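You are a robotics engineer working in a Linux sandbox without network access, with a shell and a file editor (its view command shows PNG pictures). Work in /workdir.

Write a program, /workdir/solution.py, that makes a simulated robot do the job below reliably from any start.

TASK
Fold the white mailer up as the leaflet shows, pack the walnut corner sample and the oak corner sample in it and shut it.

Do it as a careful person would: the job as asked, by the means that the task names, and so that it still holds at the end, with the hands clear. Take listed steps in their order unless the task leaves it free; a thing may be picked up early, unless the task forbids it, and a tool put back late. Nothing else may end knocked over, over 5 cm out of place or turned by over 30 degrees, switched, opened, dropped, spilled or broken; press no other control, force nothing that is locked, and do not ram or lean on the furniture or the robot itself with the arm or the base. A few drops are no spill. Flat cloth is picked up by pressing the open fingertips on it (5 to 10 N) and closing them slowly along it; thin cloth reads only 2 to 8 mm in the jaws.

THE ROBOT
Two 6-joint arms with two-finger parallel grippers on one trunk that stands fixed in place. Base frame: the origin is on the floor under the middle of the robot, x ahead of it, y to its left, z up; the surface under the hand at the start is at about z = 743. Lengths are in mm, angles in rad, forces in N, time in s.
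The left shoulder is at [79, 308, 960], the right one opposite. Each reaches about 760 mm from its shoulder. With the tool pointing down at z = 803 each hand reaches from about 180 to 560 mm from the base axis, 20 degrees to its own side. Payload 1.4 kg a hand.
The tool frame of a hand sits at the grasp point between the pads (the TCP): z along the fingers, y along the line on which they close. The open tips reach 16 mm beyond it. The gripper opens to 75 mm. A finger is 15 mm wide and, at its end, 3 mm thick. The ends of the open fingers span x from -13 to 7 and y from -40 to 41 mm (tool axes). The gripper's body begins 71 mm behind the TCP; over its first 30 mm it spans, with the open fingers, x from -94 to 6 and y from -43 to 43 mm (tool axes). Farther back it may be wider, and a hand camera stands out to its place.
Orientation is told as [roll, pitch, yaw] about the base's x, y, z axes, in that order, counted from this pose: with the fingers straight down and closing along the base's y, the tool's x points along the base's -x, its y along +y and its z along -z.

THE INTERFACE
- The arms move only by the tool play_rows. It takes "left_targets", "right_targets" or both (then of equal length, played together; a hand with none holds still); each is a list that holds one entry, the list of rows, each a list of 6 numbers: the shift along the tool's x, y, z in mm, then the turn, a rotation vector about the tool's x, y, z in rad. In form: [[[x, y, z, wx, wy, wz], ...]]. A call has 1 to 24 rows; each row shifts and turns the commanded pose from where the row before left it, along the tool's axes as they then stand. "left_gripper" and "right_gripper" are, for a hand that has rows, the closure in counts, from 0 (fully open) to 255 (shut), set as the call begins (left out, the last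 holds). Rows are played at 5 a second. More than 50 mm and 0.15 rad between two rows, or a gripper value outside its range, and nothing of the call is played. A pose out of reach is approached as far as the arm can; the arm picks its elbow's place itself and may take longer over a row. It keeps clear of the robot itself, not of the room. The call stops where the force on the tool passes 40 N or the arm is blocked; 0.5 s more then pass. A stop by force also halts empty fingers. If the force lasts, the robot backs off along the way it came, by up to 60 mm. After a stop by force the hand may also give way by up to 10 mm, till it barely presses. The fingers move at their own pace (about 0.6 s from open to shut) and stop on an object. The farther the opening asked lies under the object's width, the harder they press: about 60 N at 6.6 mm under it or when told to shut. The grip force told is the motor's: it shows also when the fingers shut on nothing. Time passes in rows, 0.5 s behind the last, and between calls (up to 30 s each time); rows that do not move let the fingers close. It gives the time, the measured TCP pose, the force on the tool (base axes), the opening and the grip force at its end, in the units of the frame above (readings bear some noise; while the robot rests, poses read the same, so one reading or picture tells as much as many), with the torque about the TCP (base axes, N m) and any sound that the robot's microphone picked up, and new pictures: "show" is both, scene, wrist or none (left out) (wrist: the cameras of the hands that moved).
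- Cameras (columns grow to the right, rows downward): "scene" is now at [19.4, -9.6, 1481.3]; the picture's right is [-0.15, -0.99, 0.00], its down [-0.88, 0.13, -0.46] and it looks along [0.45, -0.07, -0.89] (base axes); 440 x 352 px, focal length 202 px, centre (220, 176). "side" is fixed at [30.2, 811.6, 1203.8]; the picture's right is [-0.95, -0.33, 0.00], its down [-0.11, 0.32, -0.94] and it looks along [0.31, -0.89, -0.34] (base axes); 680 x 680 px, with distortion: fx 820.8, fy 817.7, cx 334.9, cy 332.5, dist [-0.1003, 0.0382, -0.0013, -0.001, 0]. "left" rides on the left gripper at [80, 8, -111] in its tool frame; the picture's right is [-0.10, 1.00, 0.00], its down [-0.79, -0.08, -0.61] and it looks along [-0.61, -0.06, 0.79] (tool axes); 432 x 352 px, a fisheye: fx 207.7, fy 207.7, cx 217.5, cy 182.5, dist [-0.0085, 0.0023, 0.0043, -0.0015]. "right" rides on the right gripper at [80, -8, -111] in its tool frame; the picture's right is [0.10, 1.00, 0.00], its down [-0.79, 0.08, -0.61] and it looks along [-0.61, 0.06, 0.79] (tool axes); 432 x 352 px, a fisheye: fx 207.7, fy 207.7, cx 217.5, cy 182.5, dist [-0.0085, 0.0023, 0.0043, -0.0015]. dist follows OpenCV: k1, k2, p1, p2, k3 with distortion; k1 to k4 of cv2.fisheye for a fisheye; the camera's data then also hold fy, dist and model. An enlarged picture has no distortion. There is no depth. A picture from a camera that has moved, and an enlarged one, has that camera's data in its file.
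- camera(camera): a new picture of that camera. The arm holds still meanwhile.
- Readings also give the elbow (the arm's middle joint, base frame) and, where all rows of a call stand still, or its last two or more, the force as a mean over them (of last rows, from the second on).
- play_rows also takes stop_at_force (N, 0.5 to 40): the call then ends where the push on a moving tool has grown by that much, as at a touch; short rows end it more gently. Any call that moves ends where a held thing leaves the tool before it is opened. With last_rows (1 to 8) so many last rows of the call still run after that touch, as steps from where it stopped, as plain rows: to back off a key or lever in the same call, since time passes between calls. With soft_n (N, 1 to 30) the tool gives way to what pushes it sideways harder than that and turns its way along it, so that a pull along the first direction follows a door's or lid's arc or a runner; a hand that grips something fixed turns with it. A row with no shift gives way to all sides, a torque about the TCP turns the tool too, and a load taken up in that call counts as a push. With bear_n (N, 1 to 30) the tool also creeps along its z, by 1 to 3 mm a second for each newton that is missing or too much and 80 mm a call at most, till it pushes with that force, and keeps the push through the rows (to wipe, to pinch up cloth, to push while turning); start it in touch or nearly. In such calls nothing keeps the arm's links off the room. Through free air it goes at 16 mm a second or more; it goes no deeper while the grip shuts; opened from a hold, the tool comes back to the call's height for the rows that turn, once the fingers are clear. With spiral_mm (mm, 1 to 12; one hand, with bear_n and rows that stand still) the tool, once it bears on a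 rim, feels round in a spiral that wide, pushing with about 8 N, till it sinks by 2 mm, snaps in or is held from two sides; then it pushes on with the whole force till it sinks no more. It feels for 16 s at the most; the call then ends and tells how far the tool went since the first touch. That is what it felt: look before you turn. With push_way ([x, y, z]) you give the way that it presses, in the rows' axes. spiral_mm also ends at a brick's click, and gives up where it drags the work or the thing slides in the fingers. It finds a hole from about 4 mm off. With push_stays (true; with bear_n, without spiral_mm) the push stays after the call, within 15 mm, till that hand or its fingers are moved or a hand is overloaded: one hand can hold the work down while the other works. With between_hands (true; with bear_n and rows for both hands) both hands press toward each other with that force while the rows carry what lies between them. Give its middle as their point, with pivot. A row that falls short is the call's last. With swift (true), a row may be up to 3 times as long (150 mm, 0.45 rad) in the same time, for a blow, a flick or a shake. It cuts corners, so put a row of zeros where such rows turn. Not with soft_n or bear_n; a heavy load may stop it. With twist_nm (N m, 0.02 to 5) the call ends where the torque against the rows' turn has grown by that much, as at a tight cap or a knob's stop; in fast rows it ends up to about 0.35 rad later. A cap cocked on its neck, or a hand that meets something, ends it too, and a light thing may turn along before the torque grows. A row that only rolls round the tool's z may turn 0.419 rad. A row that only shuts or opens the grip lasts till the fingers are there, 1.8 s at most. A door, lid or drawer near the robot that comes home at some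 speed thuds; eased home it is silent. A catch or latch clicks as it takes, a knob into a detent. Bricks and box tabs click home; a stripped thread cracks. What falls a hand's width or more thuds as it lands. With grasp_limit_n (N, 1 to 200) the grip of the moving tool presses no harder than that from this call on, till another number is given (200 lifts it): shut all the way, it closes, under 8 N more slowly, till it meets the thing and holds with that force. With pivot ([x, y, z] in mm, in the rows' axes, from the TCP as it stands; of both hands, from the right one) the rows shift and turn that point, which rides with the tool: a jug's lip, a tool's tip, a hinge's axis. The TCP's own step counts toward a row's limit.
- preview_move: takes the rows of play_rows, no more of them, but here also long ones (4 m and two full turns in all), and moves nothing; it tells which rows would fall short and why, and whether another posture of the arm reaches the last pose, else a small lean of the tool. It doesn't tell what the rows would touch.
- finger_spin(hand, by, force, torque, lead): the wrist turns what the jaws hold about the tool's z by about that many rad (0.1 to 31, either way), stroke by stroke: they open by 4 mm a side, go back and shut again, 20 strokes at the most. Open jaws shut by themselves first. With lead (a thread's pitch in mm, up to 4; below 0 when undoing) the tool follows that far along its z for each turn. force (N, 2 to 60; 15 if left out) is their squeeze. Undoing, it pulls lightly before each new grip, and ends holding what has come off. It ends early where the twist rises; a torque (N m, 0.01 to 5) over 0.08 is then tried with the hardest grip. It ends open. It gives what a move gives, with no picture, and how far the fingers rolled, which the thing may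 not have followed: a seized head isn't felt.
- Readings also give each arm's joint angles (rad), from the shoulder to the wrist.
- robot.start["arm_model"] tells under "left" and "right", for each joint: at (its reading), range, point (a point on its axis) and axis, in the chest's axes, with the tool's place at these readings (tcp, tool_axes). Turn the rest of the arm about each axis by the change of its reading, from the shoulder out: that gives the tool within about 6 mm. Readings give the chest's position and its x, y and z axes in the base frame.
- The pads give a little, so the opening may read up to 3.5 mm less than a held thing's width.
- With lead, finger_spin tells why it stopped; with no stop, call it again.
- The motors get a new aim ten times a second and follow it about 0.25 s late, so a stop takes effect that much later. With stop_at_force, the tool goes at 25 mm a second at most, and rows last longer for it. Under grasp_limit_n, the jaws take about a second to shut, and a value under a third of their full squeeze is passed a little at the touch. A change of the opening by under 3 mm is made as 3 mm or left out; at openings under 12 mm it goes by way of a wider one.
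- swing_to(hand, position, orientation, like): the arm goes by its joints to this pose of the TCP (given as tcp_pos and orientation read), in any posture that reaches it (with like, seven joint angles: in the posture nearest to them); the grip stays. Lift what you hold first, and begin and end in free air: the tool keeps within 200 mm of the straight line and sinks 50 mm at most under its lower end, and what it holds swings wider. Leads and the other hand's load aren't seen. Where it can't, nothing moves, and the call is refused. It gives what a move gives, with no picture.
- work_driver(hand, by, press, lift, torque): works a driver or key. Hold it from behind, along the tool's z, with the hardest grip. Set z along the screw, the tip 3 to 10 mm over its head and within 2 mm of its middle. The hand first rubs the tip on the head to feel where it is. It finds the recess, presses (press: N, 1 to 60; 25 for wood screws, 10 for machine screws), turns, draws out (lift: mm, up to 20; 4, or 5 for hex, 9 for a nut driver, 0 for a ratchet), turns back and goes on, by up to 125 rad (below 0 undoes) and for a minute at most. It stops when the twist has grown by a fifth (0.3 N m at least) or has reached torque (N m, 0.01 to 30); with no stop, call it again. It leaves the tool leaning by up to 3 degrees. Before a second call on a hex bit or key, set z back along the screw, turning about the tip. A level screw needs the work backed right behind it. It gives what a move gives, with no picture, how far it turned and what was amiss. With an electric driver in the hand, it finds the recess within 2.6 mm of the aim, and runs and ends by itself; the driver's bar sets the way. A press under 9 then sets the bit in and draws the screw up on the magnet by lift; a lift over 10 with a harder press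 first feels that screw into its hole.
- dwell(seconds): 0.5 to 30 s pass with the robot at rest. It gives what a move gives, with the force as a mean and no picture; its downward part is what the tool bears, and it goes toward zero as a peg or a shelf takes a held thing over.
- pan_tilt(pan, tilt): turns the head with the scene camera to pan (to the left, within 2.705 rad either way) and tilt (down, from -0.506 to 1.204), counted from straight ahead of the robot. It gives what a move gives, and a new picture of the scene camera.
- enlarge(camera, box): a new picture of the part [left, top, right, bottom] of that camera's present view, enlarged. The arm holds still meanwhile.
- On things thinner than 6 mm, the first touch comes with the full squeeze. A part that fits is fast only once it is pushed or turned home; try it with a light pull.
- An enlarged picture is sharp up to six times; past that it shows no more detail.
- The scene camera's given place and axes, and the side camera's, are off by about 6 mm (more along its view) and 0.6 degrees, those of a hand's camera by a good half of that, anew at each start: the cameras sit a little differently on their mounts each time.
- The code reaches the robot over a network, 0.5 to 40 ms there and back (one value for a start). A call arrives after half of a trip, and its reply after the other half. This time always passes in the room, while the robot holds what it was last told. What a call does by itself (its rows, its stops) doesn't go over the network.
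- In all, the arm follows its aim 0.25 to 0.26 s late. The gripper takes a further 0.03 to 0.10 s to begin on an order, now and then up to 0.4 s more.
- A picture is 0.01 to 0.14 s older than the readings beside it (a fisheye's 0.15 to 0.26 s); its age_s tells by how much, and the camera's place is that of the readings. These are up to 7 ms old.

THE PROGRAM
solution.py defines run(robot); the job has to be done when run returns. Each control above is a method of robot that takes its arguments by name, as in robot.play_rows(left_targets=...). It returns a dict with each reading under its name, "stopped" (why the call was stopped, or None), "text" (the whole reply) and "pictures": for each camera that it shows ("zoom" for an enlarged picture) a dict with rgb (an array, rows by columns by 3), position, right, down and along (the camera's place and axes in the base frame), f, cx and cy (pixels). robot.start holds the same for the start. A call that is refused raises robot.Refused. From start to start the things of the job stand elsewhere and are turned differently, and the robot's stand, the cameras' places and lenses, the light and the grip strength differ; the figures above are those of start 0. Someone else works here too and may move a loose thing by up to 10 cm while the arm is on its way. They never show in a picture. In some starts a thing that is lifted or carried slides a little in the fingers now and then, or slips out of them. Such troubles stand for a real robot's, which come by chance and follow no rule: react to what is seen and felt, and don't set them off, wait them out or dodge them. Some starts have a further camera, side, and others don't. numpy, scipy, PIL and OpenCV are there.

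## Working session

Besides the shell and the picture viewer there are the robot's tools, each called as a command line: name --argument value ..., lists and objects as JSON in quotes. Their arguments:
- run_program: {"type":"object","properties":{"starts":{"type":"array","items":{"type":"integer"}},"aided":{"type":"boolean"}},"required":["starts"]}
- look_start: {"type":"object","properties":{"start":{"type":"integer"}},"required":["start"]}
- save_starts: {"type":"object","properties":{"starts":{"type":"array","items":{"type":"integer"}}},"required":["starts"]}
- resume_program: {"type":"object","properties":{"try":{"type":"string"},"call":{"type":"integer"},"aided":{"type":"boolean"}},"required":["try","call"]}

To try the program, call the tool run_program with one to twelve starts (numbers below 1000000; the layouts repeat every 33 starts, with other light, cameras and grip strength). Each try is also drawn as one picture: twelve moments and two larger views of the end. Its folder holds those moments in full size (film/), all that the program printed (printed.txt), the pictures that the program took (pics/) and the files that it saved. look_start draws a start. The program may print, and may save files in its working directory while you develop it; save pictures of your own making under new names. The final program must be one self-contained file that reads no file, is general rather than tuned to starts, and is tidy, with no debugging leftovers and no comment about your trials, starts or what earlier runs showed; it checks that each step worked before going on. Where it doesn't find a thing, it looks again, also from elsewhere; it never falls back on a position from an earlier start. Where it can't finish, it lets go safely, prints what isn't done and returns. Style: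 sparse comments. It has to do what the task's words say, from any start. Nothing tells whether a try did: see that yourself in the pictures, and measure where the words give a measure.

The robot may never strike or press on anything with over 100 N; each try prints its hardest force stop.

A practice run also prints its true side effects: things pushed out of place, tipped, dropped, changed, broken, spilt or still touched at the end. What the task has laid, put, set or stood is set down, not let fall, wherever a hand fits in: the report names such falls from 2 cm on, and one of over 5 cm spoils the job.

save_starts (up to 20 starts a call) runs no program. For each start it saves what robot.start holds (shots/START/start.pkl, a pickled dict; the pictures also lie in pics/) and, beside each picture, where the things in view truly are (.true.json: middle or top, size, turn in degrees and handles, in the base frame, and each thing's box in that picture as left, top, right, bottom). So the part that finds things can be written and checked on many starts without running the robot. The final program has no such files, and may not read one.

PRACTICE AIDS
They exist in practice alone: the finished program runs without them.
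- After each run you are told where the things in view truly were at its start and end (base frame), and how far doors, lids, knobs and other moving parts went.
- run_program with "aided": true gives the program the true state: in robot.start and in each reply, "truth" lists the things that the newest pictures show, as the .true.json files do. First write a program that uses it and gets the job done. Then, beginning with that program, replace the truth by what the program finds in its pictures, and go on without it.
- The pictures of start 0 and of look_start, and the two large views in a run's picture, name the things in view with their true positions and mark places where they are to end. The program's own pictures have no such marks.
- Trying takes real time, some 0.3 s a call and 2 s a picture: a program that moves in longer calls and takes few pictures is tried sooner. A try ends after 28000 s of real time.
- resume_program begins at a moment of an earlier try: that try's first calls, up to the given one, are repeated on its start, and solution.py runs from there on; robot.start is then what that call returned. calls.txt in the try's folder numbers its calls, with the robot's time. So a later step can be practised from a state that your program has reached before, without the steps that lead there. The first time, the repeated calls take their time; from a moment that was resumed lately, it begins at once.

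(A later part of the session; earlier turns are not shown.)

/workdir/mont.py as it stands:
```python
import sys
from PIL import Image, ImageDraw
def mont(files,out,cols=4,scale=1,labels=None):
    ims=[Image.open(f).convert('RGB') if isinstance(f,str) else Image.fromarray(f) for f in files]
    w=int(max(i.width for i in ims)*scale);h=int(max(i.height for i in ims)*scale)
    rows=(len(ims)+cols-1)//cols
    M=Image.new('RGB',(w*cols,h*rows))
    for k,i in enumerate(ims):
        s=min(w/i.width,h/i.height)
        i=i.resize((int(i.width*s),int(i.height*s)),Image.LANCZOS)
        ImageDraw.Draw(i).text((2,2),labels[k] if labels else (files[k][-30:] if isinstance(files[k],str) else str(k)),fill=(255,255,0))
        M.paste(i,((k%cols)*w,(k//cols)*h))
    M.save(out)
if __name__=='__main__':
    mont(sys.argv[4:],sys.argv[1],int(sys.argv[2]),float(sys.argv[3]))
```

```bash
cd /workdir && cat src/f_cell.py src/d_see.py; cat e_full.py; cat go.sh build.sh; cat dev.py
```

```text
ROUND = np.array([unit(vec(*v)) for v in itertools.product((-1, 0, 1), repeat=3) if any(v)])
SAMPLE_TOP = np.array([(x, y, 20.) for x in range(-40, 41, 8) for y in range(-40, 41, 8) if min(x, y) < -15])


def rectangle(low, high):
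    return np.array([(low[0], low[1], 0), (high[0], low[1], 0), (high[0], high[1], 0), (low[0], high[1], 0)], float)


def apart(a, b):
    return np.linalg.norm(apply(a, SAMPLE_OUTLINE) - apply(b, SAMPLE_OUTLINE), axis=1).max()


class Bench(Hands):
    """The arms together with what the cameras have found."""

    def __init__(self, robot):
        super().__init__(robot)
        self.scene = robot.start['pictures']['scene']
        self.head_error = np.eye(4)
        self.whites = {}
        self.box = self.home = self.taken = None
        self.angles = {name: 0. for name in PANELS if name != 'base'}
        self.locked = set()
        self.plan = Plan()
        self.off_board = self.off_stand = self.off_fence = None
        self.fixtures = np.zeros((1, 3))
        self.samples = []
        self.middle_y = 0.

    @property
    def head(self):
        return camera_frame(self.scene) @ self.head_error

    def balanced(self, camera, pic):
        white = self.whites.setdefault(camera, white_of(pic['rgb']))
        return {**pic, 'rgb': np.float32(pic['rgb'] * (WHITE / white))}

    def overview(self):
        self.scene = self.balanced('scene', self.robot.camera(camera='scene')['pictures']['scene'])
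        return self.scene

    def close_up(self, points, margin=8):
        uv = to_pixels(self.scene, apply(inverse(self.head), points))
        h, w = self.scene['rgb'].shape[:2]
        middle = (uv.min(0) + uv.max(0)) / 2
        size = vec(w, h) * np.clip(((np.ptp(uv, axis=0) + 2 * margin) / (w, h)).max(), 1 / 6, 1)
        corner = np.clip(middle - size / 2, 0, vec(w, h) - size)
        reply = self.robot.enlarge(camera='scene', box=[int(round(v)) for v in (*corner, *(corner + size))])
        return self.balanced('scene', reply['pictures']['zoom'])

    def hand_view(self, hand):
        arm = self.arms[hand]
        pic = self.send({hand: [arm.command] * 3}, show='wrist')['pictures'][hand]
        if arm.mount is None:
            arm.mount = inverse(arm.raw) @ camera_frame(pic)
        return self.balanced(hand, pic)

    def hidden(self, pic, margin=8):
        """What the robot covers in a picture of the head camera."""
        mask, view = np.zeros(pic['rgb'].shape[:2], np.uint8), inverse(self.head)
        slab = np.array(list(itertools.product((0, SLAB[1][0]), (SLAB[0][1], SLAB[1][1]), (SLAB[1][2],), (0,))))
        for part in [slab] + [part for arm in self.arms.values() for part in arm.parts()]:
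            points = apply(view, part[:, :3])[:, None] + (part[:, 3] + margin)[:, None, None] * ROUND
            cv2.fillConvexPoly(mask, cv2.convexHull(np.int32(np.round(to_pixels(pic, points.reshape(-1, 3))))), 1)
        return mask > 0

    def cluttered(self, pic, camera):
        """Where a picture shows other ground than the bare mat."""
        rays = to_rays(pic, np.stack(np.indices(pic['rgb'].shape[:2])[::-1], -1)) @ camera[:3, :3].T
        ground = camera[:3, 3] + rays * (self.table - camera[2, 3]) / np.minimum(rays[..., 2:], -0.05)
        return (self.plan.read(self.off_stand, ground) < 10) | (self.plan.read(self.off_board, ground) > -8)

    def locked_creases(self):
        sides = [name for name in self.angles if name.split()[0] in self.locked and 'wing' not in name]
        return sides + ['front', 'back'] * (len(self.locked) == 2)

    def head_fit(self, pose, margin, fixed):
        pic = self.close_up(card_points(pose, self.angles), margin)
        return Fit(pic, self.head, self.hidden(pic, 10) | self.cluttered(pic, self.head), pose, self.angles, fixed)

    def check_place(self):
        """While no hand holds it, someone else may move the mailer."""
        if not any(arm.push.any() for arm in self.arms.values()):
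            fit = self.head_fit(self.box, 15, self.angles)
            shift = fit.shift()
            if np.abs(shift).max() > 10 and fit.agreement(shift) > fit.agreement(0 * shift) + 0.2:
                LOG('MOVED', shift, fit.agreement(shift), fit.agreement(0 * shift))
                raise Trouble('the mailer was moved')

    def look(self):
        """Finds the mailer's place and the angles of its creases with the head camera."""
        pose = self.box
        for attempt, margin in enumerate((6, 35, 6, 70, 6)):
            if attempt == 3:
                self.withdraw()
            found, angles, agreement = self.head_fit(pose, margin, self.locked_creases()).solve()
            if agreement > 0.5:
                if margin < 10 and span(pose, found) < 25:
                    self.box = found
                    self.angles.update({name: angle * (abs(angle) > 2.5) for name, angle in angles.items()})
                    return
                pose = found
        raise Trouble('the mailer does not look as it should')

    def look_from_side(self):
        """From above, a lid that is ajar has the outline of a shut one."""
        arm = self.arms['left']
        arm.point = TIP
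        self.travel('left', self.box @ frame(tool_axes(90, 65, 90), (0, 265, 195)), opening=0)
        whole = self.hand_view('left')
        pic = self.balanced('left', self.robot.enlarge(camera='left', box=[108, 0, 324, 176])['pictures']['zoom'])
        camera = arm.camera @ inverse(camera_frame(whole)) @ camera_frame(pic)
        fixed = [name for name in self.angles if name not in ('lid', 'tuck')]
        self.angles.update(Fit(pic, camera, self.cluttered(pic, camera), self.box, self.angles, fixed).solve()[1])

    def withdraw(self):
        self.load = NO_LOAD
        for hand, arm in self.arms.items():
            if span(arm.goal, self.rest_pose(hand)) > 40:
                with suppress(Trouble):
                    self.move({}, pushes={hand: NO_PUSH}, openings={hand: arm.opening + 12} if arm.opening > 1 else None)
                    self.move({hand: shifted(backed(arm.goal, 65), 15 * EZ)}, 80)
        for hand in 3 * list(SIDE):
            with suppress(Trouble):
                self.rest(hand)

    def rest_pose(self, hand):
        s, off = SIDE[hand], self.middle_y * SIDE[hand]
        return frame(tool_axes(25 * s, 12, 180 + 25 * s), (np.interp(off, (-80, 120), (260, 235)), s * np.interp(off, (-80, 120), (385, 530)), 985))

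    def rest(self, *hands):
        for hand in hands or SIDE:
            if span(self.arms[hand].goal, self.rest_pose(hand)) > 5:
                self.arms[hand].point = TIP
                self.travel(hand, self.rest_pose(hand))

    def obstacles(self):
        things = [self.fixtures] + [apply(pose, SAMPLE_TOP) for pose in self.samples]
        if self.box is not None:
            things.append(card_points(self.box, self.angles))
        return np.concatenate(things)

    def turn_head(self, pan):
        self.take(self.robot.pan_tilt(pan=pan, tilt=1.05))
        self.robot.dwell(seconds=0.5)

    def find_blank(self):
        """Finds the flat blank with the head camera; this also levels that camera and gives the board's height."""
        for pan in (0., 0.3, -0.3):
            self.turn_head(pan)
            pose, share = match_blank(self.overview(), self.head, self.table)
            if share < 0.5:
                continue
            view, good = fit_rim([self.close_up(apply(pose, RIM))], inverse(self.head) @ pose, (16, 10, 5, 3))
            if good < 120:
                continue
            pose = self.head @ view
            parts = (RIM[:, 0] > 125, (RIM[:, 0] < 125) & (RIM[:, 1] > 0), (RIM[:, 0] < 125) & (RIM[:, 1] < 0))
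            view, good = fit_rim([self.close_up(apply(pose, RIM[part]), 4) for part in parts], view, (5, 3, 3))
            pose = self.head @ view
            self.box = flat_pose(*pose[:3, 3], heading_of(pose))
            self.head_error = inverse(camera_frame(self.scene)) @ self.box @ inverse(view)
            self.table = self.box[2, 3] - HALF
            LOG('blank', self.box[:3, 3], heading_of(self.box), share, good)
            return
        raise Trouble('the flat mailer was not found')

    def blank_cover(self, pose):
        return self.plan.filled([apply(pose, panel[3]) for panel in PANELS.values()])

    def survey(self):
        """Finds the board, and the leaflet's stand that leans back on it."""
        plan, pic, blank = self.plan, self.scene, self.blank_cover(self.box)
        seen = plan.laid(~self.hidden(pic, 15), pic, self.head, self.table) > 0.9
        green = seen & (plan.laid(greenness(cv2.GaussianBlur(pic['rgb'], (0, 0), 1)), pic, self.head, self.table) > 0.09)
        green = cv2.morphologyEx(np.uint8(green), cv2.MORPH_OPEN, np.ones((5, 5)))
        labels = cv2.connectedComponents(cv2.dilate(green | blank, np.ones((7, 7))))[1]
        board = (labels == np.median(labels[blank > 0])) & (green > 0)
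        rim = plan.places[board & (plan.distance(board) > -6) & (plan.distance(~seen | blank) > 15)]
        turns = [turn(EZ * rad(a))[:2, :2] for a in range(-45, 45)]
        R = max(turns, key=lambda R: sum(np.sum(np.bincount(np.int32(v / 7 + 300)) ** 2) for v in (rim @ R).T))
        places = plan.places[board] @ R
        half = np.ptp(places, axis=0) / 2
        pose = flat_pose(*R @ (places.min(0) + half), self.table, heading_of(R))
        self.off_board = plan.distance(plan.filled([apply(pose, rectangle(-half, half))]))
        rest = seen & (green == 0) & (self.off_board < -15) & (plan.distance(blank) > 15)
        rest &= plan.laid(woodness(pic['rgb']), pic, self.head, self.table) < 0.12
        stand = plan.places[cv2.morphologyEx(np.uint8(rest), cv2.MORPH_OPEN, cv2.getStructuringElement(cv2.MORPH_ELLIPSE, (11, 11))) > 0]
        fence = [(half[0] + 40, y, z) for y in np.arange(-half[1], half[1], 15) for z in range(0, 400, 15)]
        fence += [(half[0] - 175 + x, s * (half[1] + 70), z) for x in range(5, 175, 15) for z in range(0, 2 * x, 15) for s in (1, -1)]
        self.off_fence = plan.distance(plan.filled([apply(pose, rectangle((half[0] - 175, s * (half[1] + 70)), (900, s * 1500))) for s in (1, -1)]))
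        outlines = []
        if len(stand):
            stand = apply(inverse(pose), np.c_[stand, np.full(len(stand), self.table)])
            ends = np.r_[stand[:, 1], np.sign(stand[:, 1].mean()) * half[1]]
            low, high = (np.percentile(stand[:, 0], 0.5) - 3, ends.min()), (half[0], ends.max())
            fence += [(low[0] + z / 2, y, z) for y in np.arange(high[1], low[1], -10) for z in range(0, 280, 10)]
            outlines = [apply(pose, rectangle(low, high))]
        self.off_stand, self.fixtures = plan.distance(plan.filled(outlines)), apply(pose, fence)

    def find_samples(self):
        """Finds both samples with the head camera, and with the hands' cameras where the arms hide them."""
        found = []
        for hand, shift in ((None, 0), ('right', 0), ('left', 0), ('right', 100), ('left', 100), (None, 0)):
            if shift:
                self.travel(hand, shifted(self.rest_pose(hand), (shift, -shift * SIDE[hand], -30)))
            pic = self.hand_view(hand) if hand else self.overview()
            camera = self.arms[hand].camera if hand else self.head
            evidence = self.plan.laid(wood_evidence(pic['rgb']), pic, camera, self.table + 12)
            evidence[self.off_board > 0] = -0.5
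            for pose, score in self.plan.match(evidence, [SAMPLE_OUTLINE], 15, 15, self.table, 3):
                if score > 0.35 and len(found) < 2 and all(apart(pose, other) > 40 for other in found):
                    pose = self.sample_near(pic if hand else self.close_up(apply(pose, 1.8 * SAMPLE_OUTLINE)), camera, pose, 20)
                    if pose is not None and all(apart(pose, other) > 40 for other in found):
                        found.append(pose)
            self.samples = found
            if len(found) == 2:
                return
        raise Trouble('a sample was not found')

    def sample_near(self, pic, camera, pose, radius):
        plan, z = Plan(apply(pose, SAMPLE_OUTLINE.mean(0)), (radius + 72, radius + 72), 3.), pose[2, 3]
        evidence = plan.laid(wood_evidence(pic['rgb']), pic, camera, z + 12)
        pose, score = plan.match(evidence, [SAMPLE_OUTLINE], 12, 10, z)[0]
        pose[2, 3] = self.ground(pose)
        pose, share = fit_sample(pic, camera, pose)
        LOG('sample', pose[:3, 3], heading_of(pose), score, share)
        return pose if score > 0.5 and share > 0.65 else None

    def ground(self, sample_pose):
        frames, middle = panel_frames(self.box, self.angles), apply(inverse(self.box), sample_pose[None, :3, 3])
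        on_card = any(frames[name][2, 2] > 0.99 and inside(panel[3], middle)[0] for name, panel in PANELS.items())
        return self.table + 2 * HALF * on_card

    def calibration_poses(self, hand):
        s = SIDE[hand]
        middle = apply(self.box, (40, 0, 0))
        middle[0] = np.clip(middle[0], 350, 430)
        way = deg(np.arctan2(middle[1] - 300 * s, middle[0] - 60))
        for dx, dy, z, roll, lean, toward in (
                (0, 120, 130, 0, 0, 0), (20, 140, 70, 85, 25, 90), (40, 40, 90, 70, 30, -90),
                (0, -60, 70, 60, 35, 180), (60, -20, 130, 0, 25, 180), (-40, -40, 70, 0, 0, 0),
                (-50, 20, 80, -60, 30, -90), (20, 0, 110, -85, 35, 150), (-20, 110, 70, -70, 10, 0),
                (50, 90, 80, -10, 30, 110)):
            T = frame(tool_axes(way + s * roll, lean, way + s * toward), middle + vec(dx, s * dy, z))
            nearer = (shifted(T, d * unit(vec(330, 200 * s, T[2, 3]) - T[:3, 3])) for d in range(0, 200, 10))
            yield from itertools.islice((P for P in nearer if self.room(hand, P, 0) > 8), 1)

    def calibrate(self, hand):
        arm, views = self.arms[hand], []
        for T in list(self.calibration_poses(hand)):
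            self.travel(hand, T, opening=0)
            pic = self.hand_view(hand)
            view, good = fit_rim([pic], inverse(arm.camera) @ self.box, (30, 25, 15, 8, 4, 3)[2 * bool(views):])
            if good > 60:
                views.append((arm.links, self.box @ inverse(view)))
                if len(views) in (1, 3):
                    arm.calibrate(views)
        misses = arm.calibrate(views) if views else np.zeros(0)
        LOG('cal', hand, misses, arm.errors)
        self.rest(hand)
        return (misses < 3.5).sum() >= 6


WHITE = 200.
SAMPLE_BLOCKS = np.array([list(itertools.product((-40, x), (-40, y), (0, z)))
                          for x, y, z in ((40, -25, 20), (-25, 40, 20), (40, -15, 12), (-15, 40, 12))], float)
SAMPLE_OUTLINE = np.array([(x, y, 0.) for x, y in ((-40, -40), (40, -40), (40, -15), (-15, -15), (-15, 40), (-40, 40))])


def white_of(rgb):
    rgb = cv2.GaussianBlur(rgb, (0, 0), 1.5)
    low = rgb.min(-1)
    return np.median(rgb[low >= np.percentile(low, 94)], 0)


def excess(rgb, a, b):
    return (rgb[..., a] - rgb[..., b]) / (rgb[..., a] + rgb[..., b] + 10)


def greenness(rgb):
    return np.minimum(excess(rgb, 1, 0), 3 * excess(rgb, 1, 2))


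def woodness(rgb):
    red = excess(rgb, 0, 1)
    return np.minimum(excess(rgb, 0, 2) + np.maximum(0, red - 0.04), 0.1 + 2 * red)


def in_picture(pic, uv, margin=3):
    h, w = pic['rgb'].shape[:2]
    ok = (uv[..., 0] > margin) & (uv[..., 0] < w - 1 - margin) & (uv[..., 1] > margin) & (uv[..., 1] < h - 1 - margin)
    if pic.get('model') == 'fisheye':
        ok &= np.hypot(uv[..., 0] - w / 2, uv[..., 1] - h / 2) < 0.5 * w - margin
    return ok


class Plan:
    """A grid on the level; rows follow x and columns y."""

    def __init__(self, middle=(550, 0), half=(550, 950), step=5.):
        self.low, self.step = vec(*middle[:2]) - half, step
        self.shape = tuple(int(2 * h / step) for h in half)
        self.places = self.low + step * np.stack(np.indices(self.shape), -1)

    def laid(self, image, pic, camera, z):
        """An image that belongs to a picture, laid onto the level plane at z."""
        uv = to_pixels(pic, apply(inverse(camera), np.dstack([self.places, np.full(self.shape, z)])))
        return sample(image.astype(np.float32), uv) * in_picture(pic, uv, 0)

    def filled(self, outlines):
        mask = np.zeros(self.shape, np.uint8)
        for outline in outlines:
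            cv2.fillPoly(mask, [np.round(16 * (outline[:, :2] - self.low) / self.step)[:, ::-1].astype(np.int32)], 1, shift=4)
        return mask

    def distance(self, mask):
        """From the mask's border; below 0 within it."""
        out, within = (cv2.distanceTransform(np.uint8(m), cv2.DIST_L2, 5) for m in (mask == 0, mask != 0))
        return np.clip(out - within, -400, 400) * self.step

    def read(self, field, points):
        return sample(field, ((points[..., :2] - self.low) / self.step)[..., ::-1])

    def match(self, evidence, outlines, border, turn_step, z, count=1):
        """The poses at which the outlines cover evidence above 0 and are bordered by evidence below 0."""
        middle = np.concatenate(outlines).mean(0)
        radius = np.linalg.norm(np.concatenate(outlines) - middle, axis=1).max()
        patch = Plan((0, 0), [self.step * (int((radius + border) / self.step) + 0.5)] * 2, self.step)
        turns, scores = [turn(EZ * rad(a)) for a in range(0, 360, turn_step)], []
        for R in turns:
            depth = patch.distance(patch.filled([(outline - middle) @ R.T for outline in outlines]))
            ring = (depth > 0) & (depth <= border)
            template = (depth < 0) / np.sum(depth < 0) - ring / ring.sum()
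            scores.append(cv2.matchTemplate(np.float32(evidence), np.float32(template / 2), cv2.TM_CCORR))
        best, which, found = np.max(scores, 0), np.argmax(scores, 0), []
        for _ in range(count):
            i, k = np.unravel_index(best.argmax(), best.shape)
            R = turns[which[i, k]]
            found.append((frame(R, vec(*(self.places[i, k] - patch.low), z) - R @ middle), best[i, k]))
            cv2.circle(best, (int(k), int(i)), int(0.7 * radius / self.step), -1, -1)
        return found


def match_blank(pic, camera, z):
    plan, green = Plan(), greenness(pic['rgb']) > 0.09
    evidence = plan.laid(1. * (~green & (pic['rgb'].min(-1) > 0.6 * WHITE)) - green, pic, camera, z)
    return plan.match(evidence, [panel[3] for panel in PANELS.values()], 20, 3, z)[0]


def wood_evidence(rgb):
    """1 for wood, -1 for mat or card, and near 0 for the robot's dark parts."""
    rgb = cv2.GaussianBlur(rgb, (0, 0), 0.7)
    wood = np.clip((woodness(rgb) - 0.12) / 0.05, -1, 1)
    return np.where((rgb.max(-1) < 0.3 * WHITE) & (greenness(rgb) < 0.07), np.maximum(wood, -0.2), wood)


def climb(score, x, steps, rounds=4):
    x, best = np.array(x, float), score(x)
    for scale in 0.5 ** np.arange(rounds):
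        for _ in range(12):
            before = best
            for step in np.r_[steps, -steps] * scale:
                value = score(x + step)
                if value > best:
                    x, best = x + step, value
            if best == before:
                break
    return x


def fit_sample(pic, camera, pose):
    """Refines a sample's pose by its outline; also gives the share of it that looks like wood."""
    evidence, view = wood_evidence(pic['rgb']), inverse(camera) @ pose

    def covered(x):
        mask = np.zeros(evidence.shape, np.uint8)
        for uv in to_pixels(pic, apply(view @ flat_pose(x[0], x[1], 0, x[2]), SAMPLE_BLOCKS)):
            cv2.fillConvexPoly(mask, cv2.convexHull(np.round(16 * uv).astype(np.int32)), 1, shift=4)
        return evidence[mask > 0]
    x = climb(lambda x: covered(x).sum(), np.zeros(3), np.diag([4., 4., 6.]))
    return pose @ flat_pose(x[0], x[1], 0, x[2]), np.sum(covered(x) > 0) / (len(covered(x)) + 20)


def peak(scores, offsets):
    """Sub-step place and height of each row's maximum."""
    rows = np.arange(len(scores))
    k = np.clip(scores.argmax(1), 1, scores.shape[1] - 2)
    a, b, c = scores[rows, k - 1], scores[rows, k], scores[rows, k + 1]
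    fine = np.clip((c - a) / np.maximum(2 * (2 * b - a - c), 1e-6), -1, 1)
    return offsets[k] + fine * (offsets[1] - offsets[0]), b


def image_normals(pic, view, points, normals, tangents):
    uv = to_pixels(pic, apply(view, points))
    along = to_pixels(pic, apply(view, points + tangents)) - uv
    n = np.c_[-along[:, 1], along[:, 0]] / (np.linalg.norm(along, axis=1, keepdims=True) + 1e-9)
    return uv, n * np.sign(np.sum(n * (to_pixels(pic, apply(view, points + normals)) - uv), 1))[:, None]


def rim_matches(pic, view, reach):
    """Where the flat blank's rim shows as a step from white to green; view takes it into the camera's axes."""
    red = cv2.GaussianBlur(pic['rgb'][..., 0], (0, 0), 0.6)
    green = cv2.GaussianBlur(greenness(pic['rgb']), (0, 0), 0.8)
    uv, n = image_normals(pic, view, RIM, RIM_NORMAL, np.cross(EZ, RIM_NORMAL))
    offsets = np.arange(-reach, reach + 0.1, 0.5)
    n1 = n[:, None]
    q = uv[:, None] + offsets[None, :, None] * n1
    bright = sample(red, q - n1)
    step = (bright - sample(red, q + n1)) * in_picture(pic, q)
    step *= (sample(green, q + 4 * n1) > 0.09) & (sample(green, q - 4 * n1) < 0.07)
    at, height = peak(step, offsets)
    ok = (height > max(12, 0.4 * np.percentile(height, 85))) & (apply(view, RIM)[:, 2] > 20)
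    return RIM[ok], (uv + at[:, None] * n)[ok], n[ok]


def nudge(T, x):
    return T @ frame(turn(x[3:] / 1000), x[:3])


def fit_rim(pics, view, reaches):
    """Refines the blank's pose in the axes of one camera; also gives the number of rim points that fit."""
    good = 0
    for reach in reaches:
        found = [(pic, *rim_matches(pic, view, reach)) for pic in pics]

        def misses(x):
            V = inverse(nudge(inverse(view), x))
            return np.concatenate([np.sum((to_pixels(pic, apply(V, P)) - uv) * n, 1) for pic, P, uv, n in found])
        if sum(len(f[1]) for f in found) < 30:
            return view, 0
        x = least_squares(lambda x: np.r_[misses(x), x[:3] / 40, x[3:] / 200], np.zeros(6),
                          loss='cauchy', f_scale=reach / 5, max_nfev=20).x
        good = int((np.abs(misses(x)) < 0.8).sum())
        view = inverse(nudge(inverse(view), x))
    return view, good


def run(robot): full(robot,'fold_up shut','006_start22/ck_cal.pkl') if DRY else full(robot)
#!/bin/bash
cd /workdir; cat lib0.py e.py > exp.py; ./build.sh exp.py && python3 dry.py 2>&1 | tail -25
#!/bin/bash
# build.sh exp.py : dev build
cd /workdir; cat src/[a-y]_*.py dev.py $1 > solution.py; python3 -m py_compile solution.py
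import pickle, traceback
np.set_printoptions(suppress=True,precision=1,linewidth=200)
_LOGF=open('log.txt','w')
def LOG(*a):
    print(f'[{Spy.n}]',*[round(float(x),2) if isinstance(x,(float,np.floating)) else x for x in a],file=_LOGF,flush=True)
class Spy:
    n=0; truth={}; shots=[]
    def __init__(s,robot): s._r=robot; s.start=robot.start; s.Refused=robot.Refused; s.note(robot.start)
    def note(s,r):
        for t in r.get('truth') or []: Spy.truth[t['name'].replace('white mailer ','')]=dict(t,n=Spy.n)
    def __getattr__(s,k):
        f=getattr(s._r,k)
        def g(**a):
            Spy.n+=1; r=f(**a); s.note(r)
            if r.get('stopped'): LOG('STOPPED',r['stopped'][:70],r['left_force'],r['right_force'])
            if k=='play_rows':
                for l in r['text'].split('\n'):
                    if not l.startswith(('time','left_','right_','chest','head','stops so far','stopped in','left joints','right joints')) and l.strip(): LOG('TEXT',l[:220])
            return r
        return g
def CHECK(b,name):
    d={k:v for k,v in b.__dict__.items() if k!='robot'}
    pickle.dump((Spy.n,d),open(f'ck_{name}.pkl','wb')); LOG('CHECKPOINT',name)
def RESUME(robot,cls,path):
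    n,d=pickle.load(open('/workdir/runs/'+path,'rb')); b=cls.__new__(cls); b.__dict__.update(d); b.robot=robot; Spy.n=n; b.plan=Plan()
    for k,v in dict(astray=set(),samples=[],fixtures=np.zeros((1,3)),whites={},middle_y=0).items(): b.__dict__.setdefault(k,v)
    for h,a in list(b.arms.items()):
        x=Arm.__new__(Arm); x.__dict__.update(a); b.arms[h]=x
    return b
def CHECK(b,name):
    d={k:v for k,v in b.__dict__.items() if k not in('robot','plan')}; d['scene']={**b.scene,'rgb':np.zeros((352,440,0))}; d['arms']={h:a.__dict__ for h,a in b.arms.items()}
    pickle.dump((Spy.n,d),open(f'ck_{name}.pkl','wb'))
    if isinstance(name,str): LOG('CHECKPOINT',name)
def SNAP(b,label,cam='side',at=(20,0,50),half=210):
    from PIL import Image, ImageDraw
    n0=Spy.n
    if cam=='side':
        if not hasattr(b,'side'): b.side=b.robot.start['pictures'].get('side')
        c=b.side
        if c is None: cam='scene'
    if cam=='side':
        d=apply(b.box,at)-c['position']; z=d@c['along']; u=c['cx']+c['f']*(d@c['right'])/z; v=c['cy']+c['f']*(d@c['down'])/z; r=half*c['f']/z
        u=np.clip(u,r,680-r); v=np.clip(v,.8*r,680-.8*r)
        p=b.robot.enlarge(camera='side',box=[int(u-r),int(v-.8*r),int(u+r),int(v+.8*r)])['pictures']['zoom']
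    elif cam=='scene': p=b.close_up(apply(b.box,np.array(at)+np.array([[-.7,-1,0],[.7,1,0]])*half*.8),0)
    elif half<100:
        pic=b.robot.camera(camera=cam)['pictures'][cam] if not hasattr(b,'w'+cam) else getattr(b,'w'+cam); setattr(b,'w'+cam,pic)
        u,v=to_pixels(pic,apply(inverse(b.arms[cam].mount),b.arms[cam].point)); r=half*1.4; u=np.clip(u,r,432-r); v=np.clip(v,.8*r,352-.8*r)
        p=b.robot.enlarge(camera=cam,box=[int(u-r),int(v-.8*r),int(u+r),int(v+.8*r)])['pictures']['zoom']
    else: p=b.robot.camera(camera=cam)['pictures'][cam]
    im=Image.fromarray(np.uint8(np.clip(p['rgb'],0,255))).resize((480,384),Image.LANCZOS); ImageDraw.Draw(im).text((3,3),f'{Spy.n} {label}',fill=(255,255,0),font_size=16,stroke_width=1,stroke_fill=(0,0,0))
    im.save(f'snap_{Spy.n:04d}.jpg',quality=88); CHECK(b,Spy.n)
    T={k:t for k,t in Spy.truth.items() if t['n']>n0}
    short=lambda k:k.replace('left ','L').replace('right ','R').replace(' wall','').replace('wall ','').replace('front ear','fe').replace('back ear','be').replace('lid wing','wing').replace(' flap','')
    m=T.get('white mailer')
    LOG('SNAP',label) if label[0].isdigit() else LOG('SNAP',label,*([m['centre'],m['yaw']+90,'tilt',m['tilt']] if m else []),' '.join(f"{short(k)}={t['now']:.0f}" for k,t in sorted(T.items()) if 'now' in t and abs(t['now'])>.5))
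def TIPS(b,h): a=b.arms[h]; I=inverse(b.box); return apply(I@a.pose,TIP),apply(I@a.goal,TIP),I[:3,:3]@a.force
def ANG(b,at=(0,0,20)):
    n0=Spy.n; b.close_up(apply(b.box,np.array(at)+np.array([[-.7,-1,0],[.7,1,0]])*60),0)
    T={k:t for k,t in Spy.truth.items() if t['n']>n0}
    short=lambda k:k.replace('left ','L').replace('right ','R').replace(' wall','').replace('wall ','').replace('front ear','fe').replace('back ear','be').replace('lid wing','wing').replace(' flap','')
    m=T.get('white mailer')
    return (f"({m['centre'][0]:.0f},{m['centre'][1]:.0f},{m['yaw']+90:.0f}) t{m['tilt']} " if m else '')+' '.join(f"{short(k)}={t['now']:.0f}" for k,t in sorted(T.items()) if 'now' in t and abs(t['now'])>.5)
NAMES={'front wall':'front','back wall':'back','lid':'lid','tuck flap':'tuck'}
for _s in SIDE: NAMES.update({f'{_s} {a}':f'{_s} {c}' for a,c in [('front ear','front ear'),('back ear','back ear'),('outer wall','outer'),('wall top','top'),('inner wall','inner'),('lid wing','wing')]})
def TRUE(b,at=(0,0,20)):
    s=ANG(b,at)
    for k,t in Spy.truth.items():
        if k in NAMES: b.angles[NAMES[k]]=t['now']
    return s
DRY=False
```

```bash
cd /workdir && grep -n "^def \|^class \|^[A-Z_a-z.]* *=" lib0.py | cut -c1-170; sed -n '/^def full/,/^def /p;/^def start/,/^def /p' lib0.py; cat off.py; cat fits.py; ls runs/117_start17 | head -50; ls runs/117_start17/pics | tail -30
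```

```text
3:def tip(b,h): a=b.arms[h]; return apply(inverse(b.box)@a.pose,a.point),b.box[:3,:3].T@a.force
4:def TRACK(b):
16:def why(b,h,T,op=0):
19:def cloud(op):
28:def card_distance(F,name,pts):
32:def touch(b,h,T,op=0,box=None,lim=8,**ang):
41:def start(robot,ck='006_start22/ck_cal.pkl'):
51:def LOOKED(b,pic,camera,unknown,pose,found,angles,q):
58:def _spy_init(f,pic,camera,unknown,*a): f.args=(pic,camera,unknown); _init(f,pic,camera,unknown,*a)
59:def _spy_solve(f):
64:_check=Bench.check_place
65:Bench.check_place=lambda b:DRY or _check(b)
66:_look=Bench.look
67:def _spy_look(b):
70:Bench.look=_spy_look
71:_side=Bench.look_from_side
72:def _spy_side(b):
75:Bench.look_from_side=_spy_side
76:VERBOSE=False
77:def SEE(b,h,label,at=(0,0,30)):
79:def HIT(b,h,T,op,label,lim=3,**ang):
84:def clear(b,h,T,op,states,skip=('base',),tipl=0):
91:ONLY=[]
92:def ZOOM(b,h,p,r,label):
99:def cam_pose(b,h,target,Rm,dist):
101:def RECT(b,h,p,half,label):
113:def SIDES(b,h,t):
117:LAGS=[]
118:_send=Hands.send
119:def _spy_send(b,poses,*a,**k):
126:Hands.send=_spy_send
127:def STAGE(b,what): b.stage=what; LOG('STAGE',what); DRY or CHECK(b,Spy.n)
128:def RELAXED(b,h,T,P):
131:def full(robot,steps='set_up look fold_up fill shut',ck=None):
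139:def FINAL(b):
143:def again(robot,steps):
145:def find_ck(robot):
def start(robot,ck='006_start22/ck_cal.pkl'):
    b=RESUME(Spy(robot),Job,ck)
    if ck.startswith('006'):
        for a in b.arms.values(): a.way,a.friction=np.zeros(6),np.array([STICTION,STICTION])
    b.load=NO_LOAD; b.home=b.home if getattr(b,'home',None) is not None else b.box if b.angles.get('right inner') else None; k=getattr(b,'locked',{})
    if isinstance(k,dict): b.locked={h for h in k if k[h]}
    for a in b.arms.values():
        if len(a.errors)==18: a.errors=np.r_[a.errors,-UNDOING@a.errors[9:12],0]
    b.angles={**{k:0. for k in PANELS if k!="base"},**b.angles}
    return b
def LOOKED(b,pic,camera,unknown,pose,found,angles,q):
def full(robot,steps='set_up look fold_up fill shut',ck=None):
    b=start(robot,ck) if ck else Job(Spy(robot))
    try:
        for f in steps.split(): getattr(b,f)()
        LOG('DONE')
    except Trouble as e: LOG('GAVE UP',e)
    except Exception: LOG('CRASH',traceback.format_exc()[-900:])
    FINAL(b)
def FINAL(b):
# offline bench: python3 -i / exec(open('off.py').read())
import glob,os
_src=''.join(open(f).read() for f in sorted(glob.glob('/workdir/src/[a-y]_*.py')))+open('/workdir/dev.py').read().replace("open('log.txt','w')","__import__('sys').stdout")+open('/workdir/lib0.py').read()
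exec(compile(_src,'src','exec'))
class _R: start={}; Refused=Exception
b=start(_R()); b.box=flat_pose(400,0,b.box[2,3],0)
for a in b.arms.values(): a.opening=0
# fits.py RUN:CALL ... -> m.png with overlay of the found state
exec(open('off.py').read())
ims=[]
for a in sys.argv[1:]:
    r,n=a.split(':'); r=r.replace('_','_start'); f=min(glob.glob(f'runs/{r}/fit_*.pkl'),key=lambda f:abs(int(f[-8:-4])-int(n))); d=pickle.load(open(f,'rb')); pic=d['pic']
    im=np.uint8(np.clip(255*(pic['rgb']/200)**.7,0,255)); im[d['unknown']]=im[d['unknown']]*.85+(0,0,35)
    L=drawn(pic,panel_frames(inverse(d['camera'])@d['found'][0],d['found'][1]))
    im[(L>0)&(cv2.erode(np.uint8(L>0),np.ones((3,3)))==0)]=(255,0,255); im[L==2]=(255,0,0); cv2.putText(im,a,(3,14),0,.5,(255,255,0)); ims.append(cv2.resize(im,(440,352),interpolation=cv2.INTER_AREA))
k=min(4,len(ims)); ims+=[0*ims[0]]*(-len(ims)%k)
cv2.imwrite('m.png',np.vstack([np.hstack(ims[i:i+k]) for i in range(0,len(ims),k)])[...,::-1])
calls.txt
ck_115.pkl
ck_144.pkl
ck_213.pkl
ck_232.pkl
ck_249.pkl
ck_267.pkl
ck_285.pkl
ck_294.pkl
ck_310.pkl
ck_319.pkl
ck_336.pkl
ck_345.pkl
ck_355.pkl
ck_366.pkl
ck_369.pkl
ck_385.pkl
ck_397.pkl
ck_413.pkl
ck_429.pkl
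ck_435.pkl
ck_447.pkl
ck_452.pkl
ck_481.pkl
ck_505.pkl
ck_521.pkl
ck_524.pkl
ck_533.pkl
ck_547.pkl
ck_55.pkl
ck_550.pkl
ck_579.pkl
ck_611.pkl
ck_641.pkl
ck_673.pkl
ck_676.pkl
ck_681.pkl
ck_707.pkl
ck_712.pkl
ck_729.pkl
ck_84.pkl
film
film.png
fit_0213.pkl
fit_0232.pkl
fit_0249.pkl
fit_0267.pkl
fit_0285.pkl
fit_0294.pkl
fit_0310.pkl
768_right.json
768_right.png
771_zoom.json
771_zoom.png
775_right.json
775_right.png
785_zoom.json
785_zoom.png
786_scene.json
786_scene.png
787_zoom.json
787_zoom.png
788_zoom.json
788_zoom.png
789_zoom.json
789_zoom.png
790_right.json
790_right.png
791_left.json
791_left.png
793_right.json
793_right.png
795_left.json
795_left.png
796_scene.json
796_scene.png
797_zoom.json
797_zoom.png
798_zoom.json
798_zoom.png
```

```bash
cd /workdir && python3 mont.py m.png 4 1 runs/117_start17/pics/{786_scene,787_zoom,788_zoom,789_zoom,790_right,791_left,793_right,795_left}.png; sed -n '/^\[7[2-9]/p' runs/117_start17/log.txt | cut -c1-200 | tail -50; cat runs/117_start17/printed.txt | tail -20
```

```text
[722] picked 27.4 [  7.1 -27.7   3.6] 1.58
[724] STOPPED stopped in row 7 (right hand): the held thing left the tool; the comma [0.3, -0.9, 0.4] [-0.6, 0.6, 0.1]
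[724] TROUBLE a move was cut short ['pack:1822', 'travel:935', 'move:875', '_spy_send:2361', 'send:840']
[729] look (-0,-0,0) q82
[731] sample [383.1 -69.8 743.1] 172.25 0.65 0.99
[732] sample [383.3 -69.7 743.1] 172.25 0.42 1.0
[733] sample [403.  -29.3 743.1] 58.0 0.42 0.74
[734] sample [ 196.  -599.   740.1] 1.5 0.46 0.52
[734] sample [ 143.  -605.1  740.1] 100.0 0.44 0.5
[734] sample [ 195.  -590.   740.1] 1.5 0.44 0.52
[737] sample [428.  -61.2 743.1] -64.0 0.36 0.83
[737] sample [403.8 -25.  743.1] 69.75 0.35 0.73
[741] sample [403.7 -28.2 743.1] 61.0 0.42 0.75
[742] sample [383.3 -69.7 743.1] 172.25 0.43 1.0
[742] GAVE UP a sample was not found
[742] FINAL back wall=89.1@32 right lid wing=90.9@131 lid=-1.3@128 left lid wing=90.7@131 tuck flap=0.1@221 wal@39 oak@12
```

View /workdir/m.png

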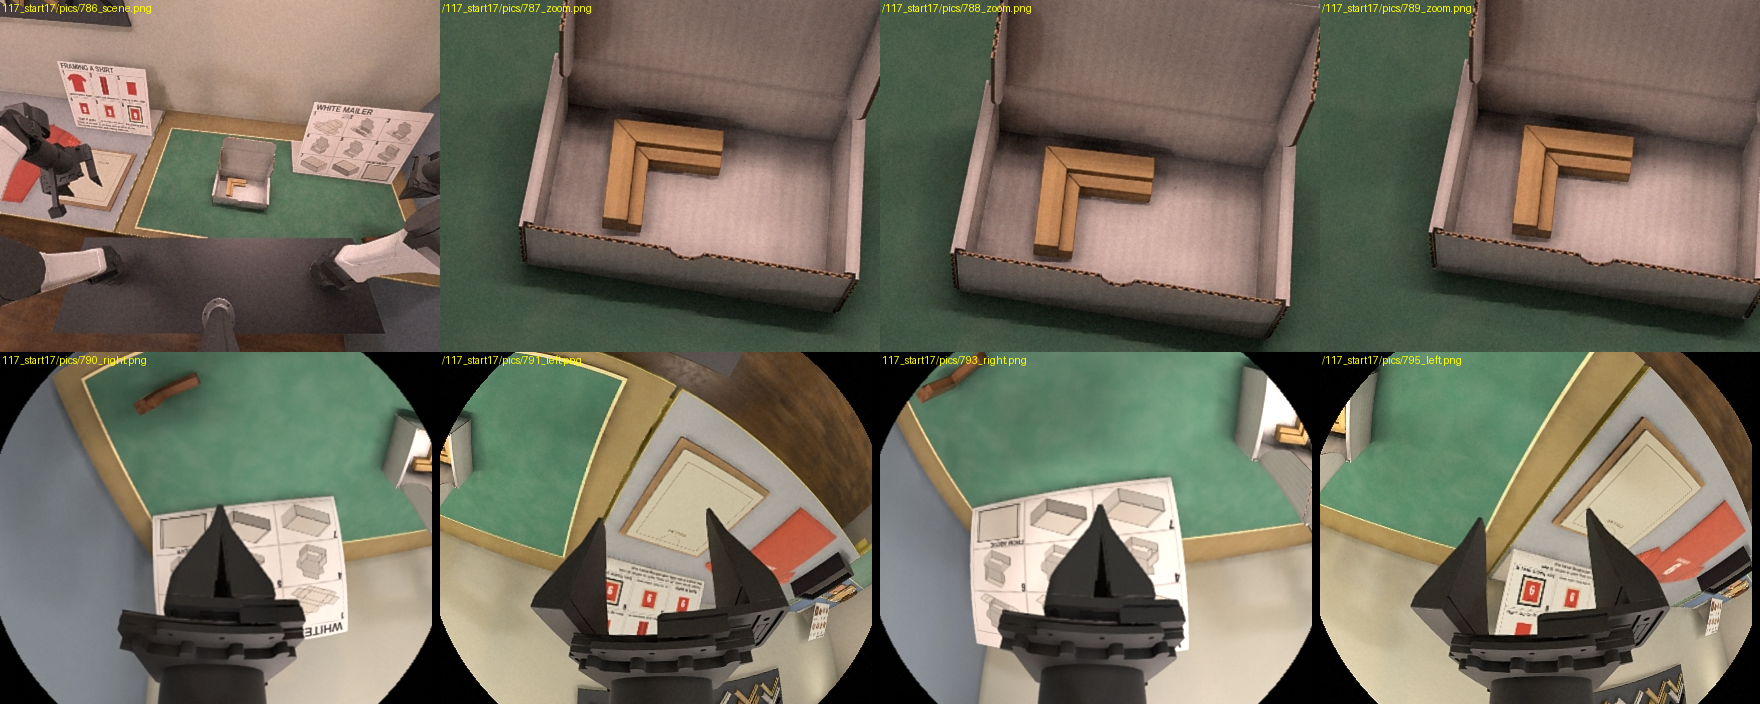

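```bash
cd /workdir && for d in runs/1[01]*_start* ; do grep -H -E "picked|held thing left" $d/log.txt 2>/dev/null | awk -v d=$(basename $d) '{ if ($0 ~ /picked/) printf " %s", $3; else printf " SLIP(%s)", $6 } END { if (NR) print "   " d}'; done | tail -60; grep -E "pack|shift|picked" runs/117_start17/log.txt | cut -c1-150
```

```text
 27.1 27.1   101_start0
 27.1 SLIP(1)   101_start1
 27.2 27.1   101_start3
 27.2   101_start5
 SLIP(6)   102_start3
 SLIP(5) SLIP(3)   103_start3
 SLIP(3)   104_start3
 SLIP(4)   106_start3
 SLIP(4)   107_start3
 27.0 SLIP(4) SLIP(6) SLIP(4) 27.3 27.0   108_start2
 SLIP(4) SLIP(6) SLIP(3) 27.2 27.2 27.2   108_start6
 27.2 27.2 SLIP(6) SLIP(4) 27.2 27.2   108_start7
 27.0 27.0 SLIP(6) SLIP(4) SLIP(6) 27.0 27.0   108_start8
 27.1 27.3 SLIP(6) SLIP(3) SLIP(6) SLIP(3) SLIP(6) SLIP(5) SLIP(3) SLIP(3) 27.1 27.3   109_start10
 27.3 26.9 SLIP(6) SLIP(4) SLIP(6)   109_start11
 27.4 SLIP(6) SLIP(5) SLIP(4) SLIP(3) 27.1 27.4 27.1   109_start4
 SLIP(3)   110_start10
 27.3 27.3   111_start11
 27.0 SLIP(6) SLIP(2) SLIP(6) SLIP(3) SLIP(11) SLIP(3) SLIP(3) 27.3 SLIP(5) 27.0 27.3 27.3   111_start12
 27.4 27.4 27.2 SLIP(6) SLIP(3) SLIP(6) SLIP(4) SLIP(3) SLIP(3) 27.2 27.4 SLIP(3)   111_start13
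 27.3   111_start14
 27.0   111_start15
 27.3 SLIP(6) SLIP(4) SLIP(6) 27.0 27.0 SLIP(3)   111_start9
 27.3   114_start12
 27.3   115_start12
 SLIP(2)   116_start9
 27.3 26.9 SLIP(4) SLIP(4) SLIP(3) SLIP(3) 27.3 27.3   117_start11
 27.7 26.9 SLIP(3) 26.9 SLIP(6) SLIP(5) 27.3 27.3   117_start14
 27.0   117_start15
 27.1 27.3 SLIP(6) SLIP(4) SLIP(1) SLIP(3) SLIP(3) 27.3 27.1   117_start16
 27.0 27.0 SLIP(3) SLIP(6) SLIP(3) 27.4 27.4 SLIP(7)   117_start17
 27.3 SLIP(4) SLIP(6) SLIP(4) SLIP(3) 27.3 27.3   117_start9
[55] shift right [ 347.  -483.5] [ 300. -560.] 45.82
[66] picked 27.0 [-27.   10.9  -0.6] 1.46
[84] shift right [464.5 147.5] [ 180. -560.] 42.5
[95] picked 27.0 [  7.7 -25.1   5.9] 5.46
[681] STAGE pack the samples
[681] pack 0 180 right 13.25
[690] picked 27.4 [ 13.6 -23.    3.1] 3.42
[712] STAGE pack the samples
[712] pack 1 0 right 25
[722] picked 27.4 [  7.1 -27.7   3.6] 1.58
[724] TROUBLE a move was cut short ['pack:1822', 'travel:935', 'move:875', '_spy_send:2361', 'send:840']
```

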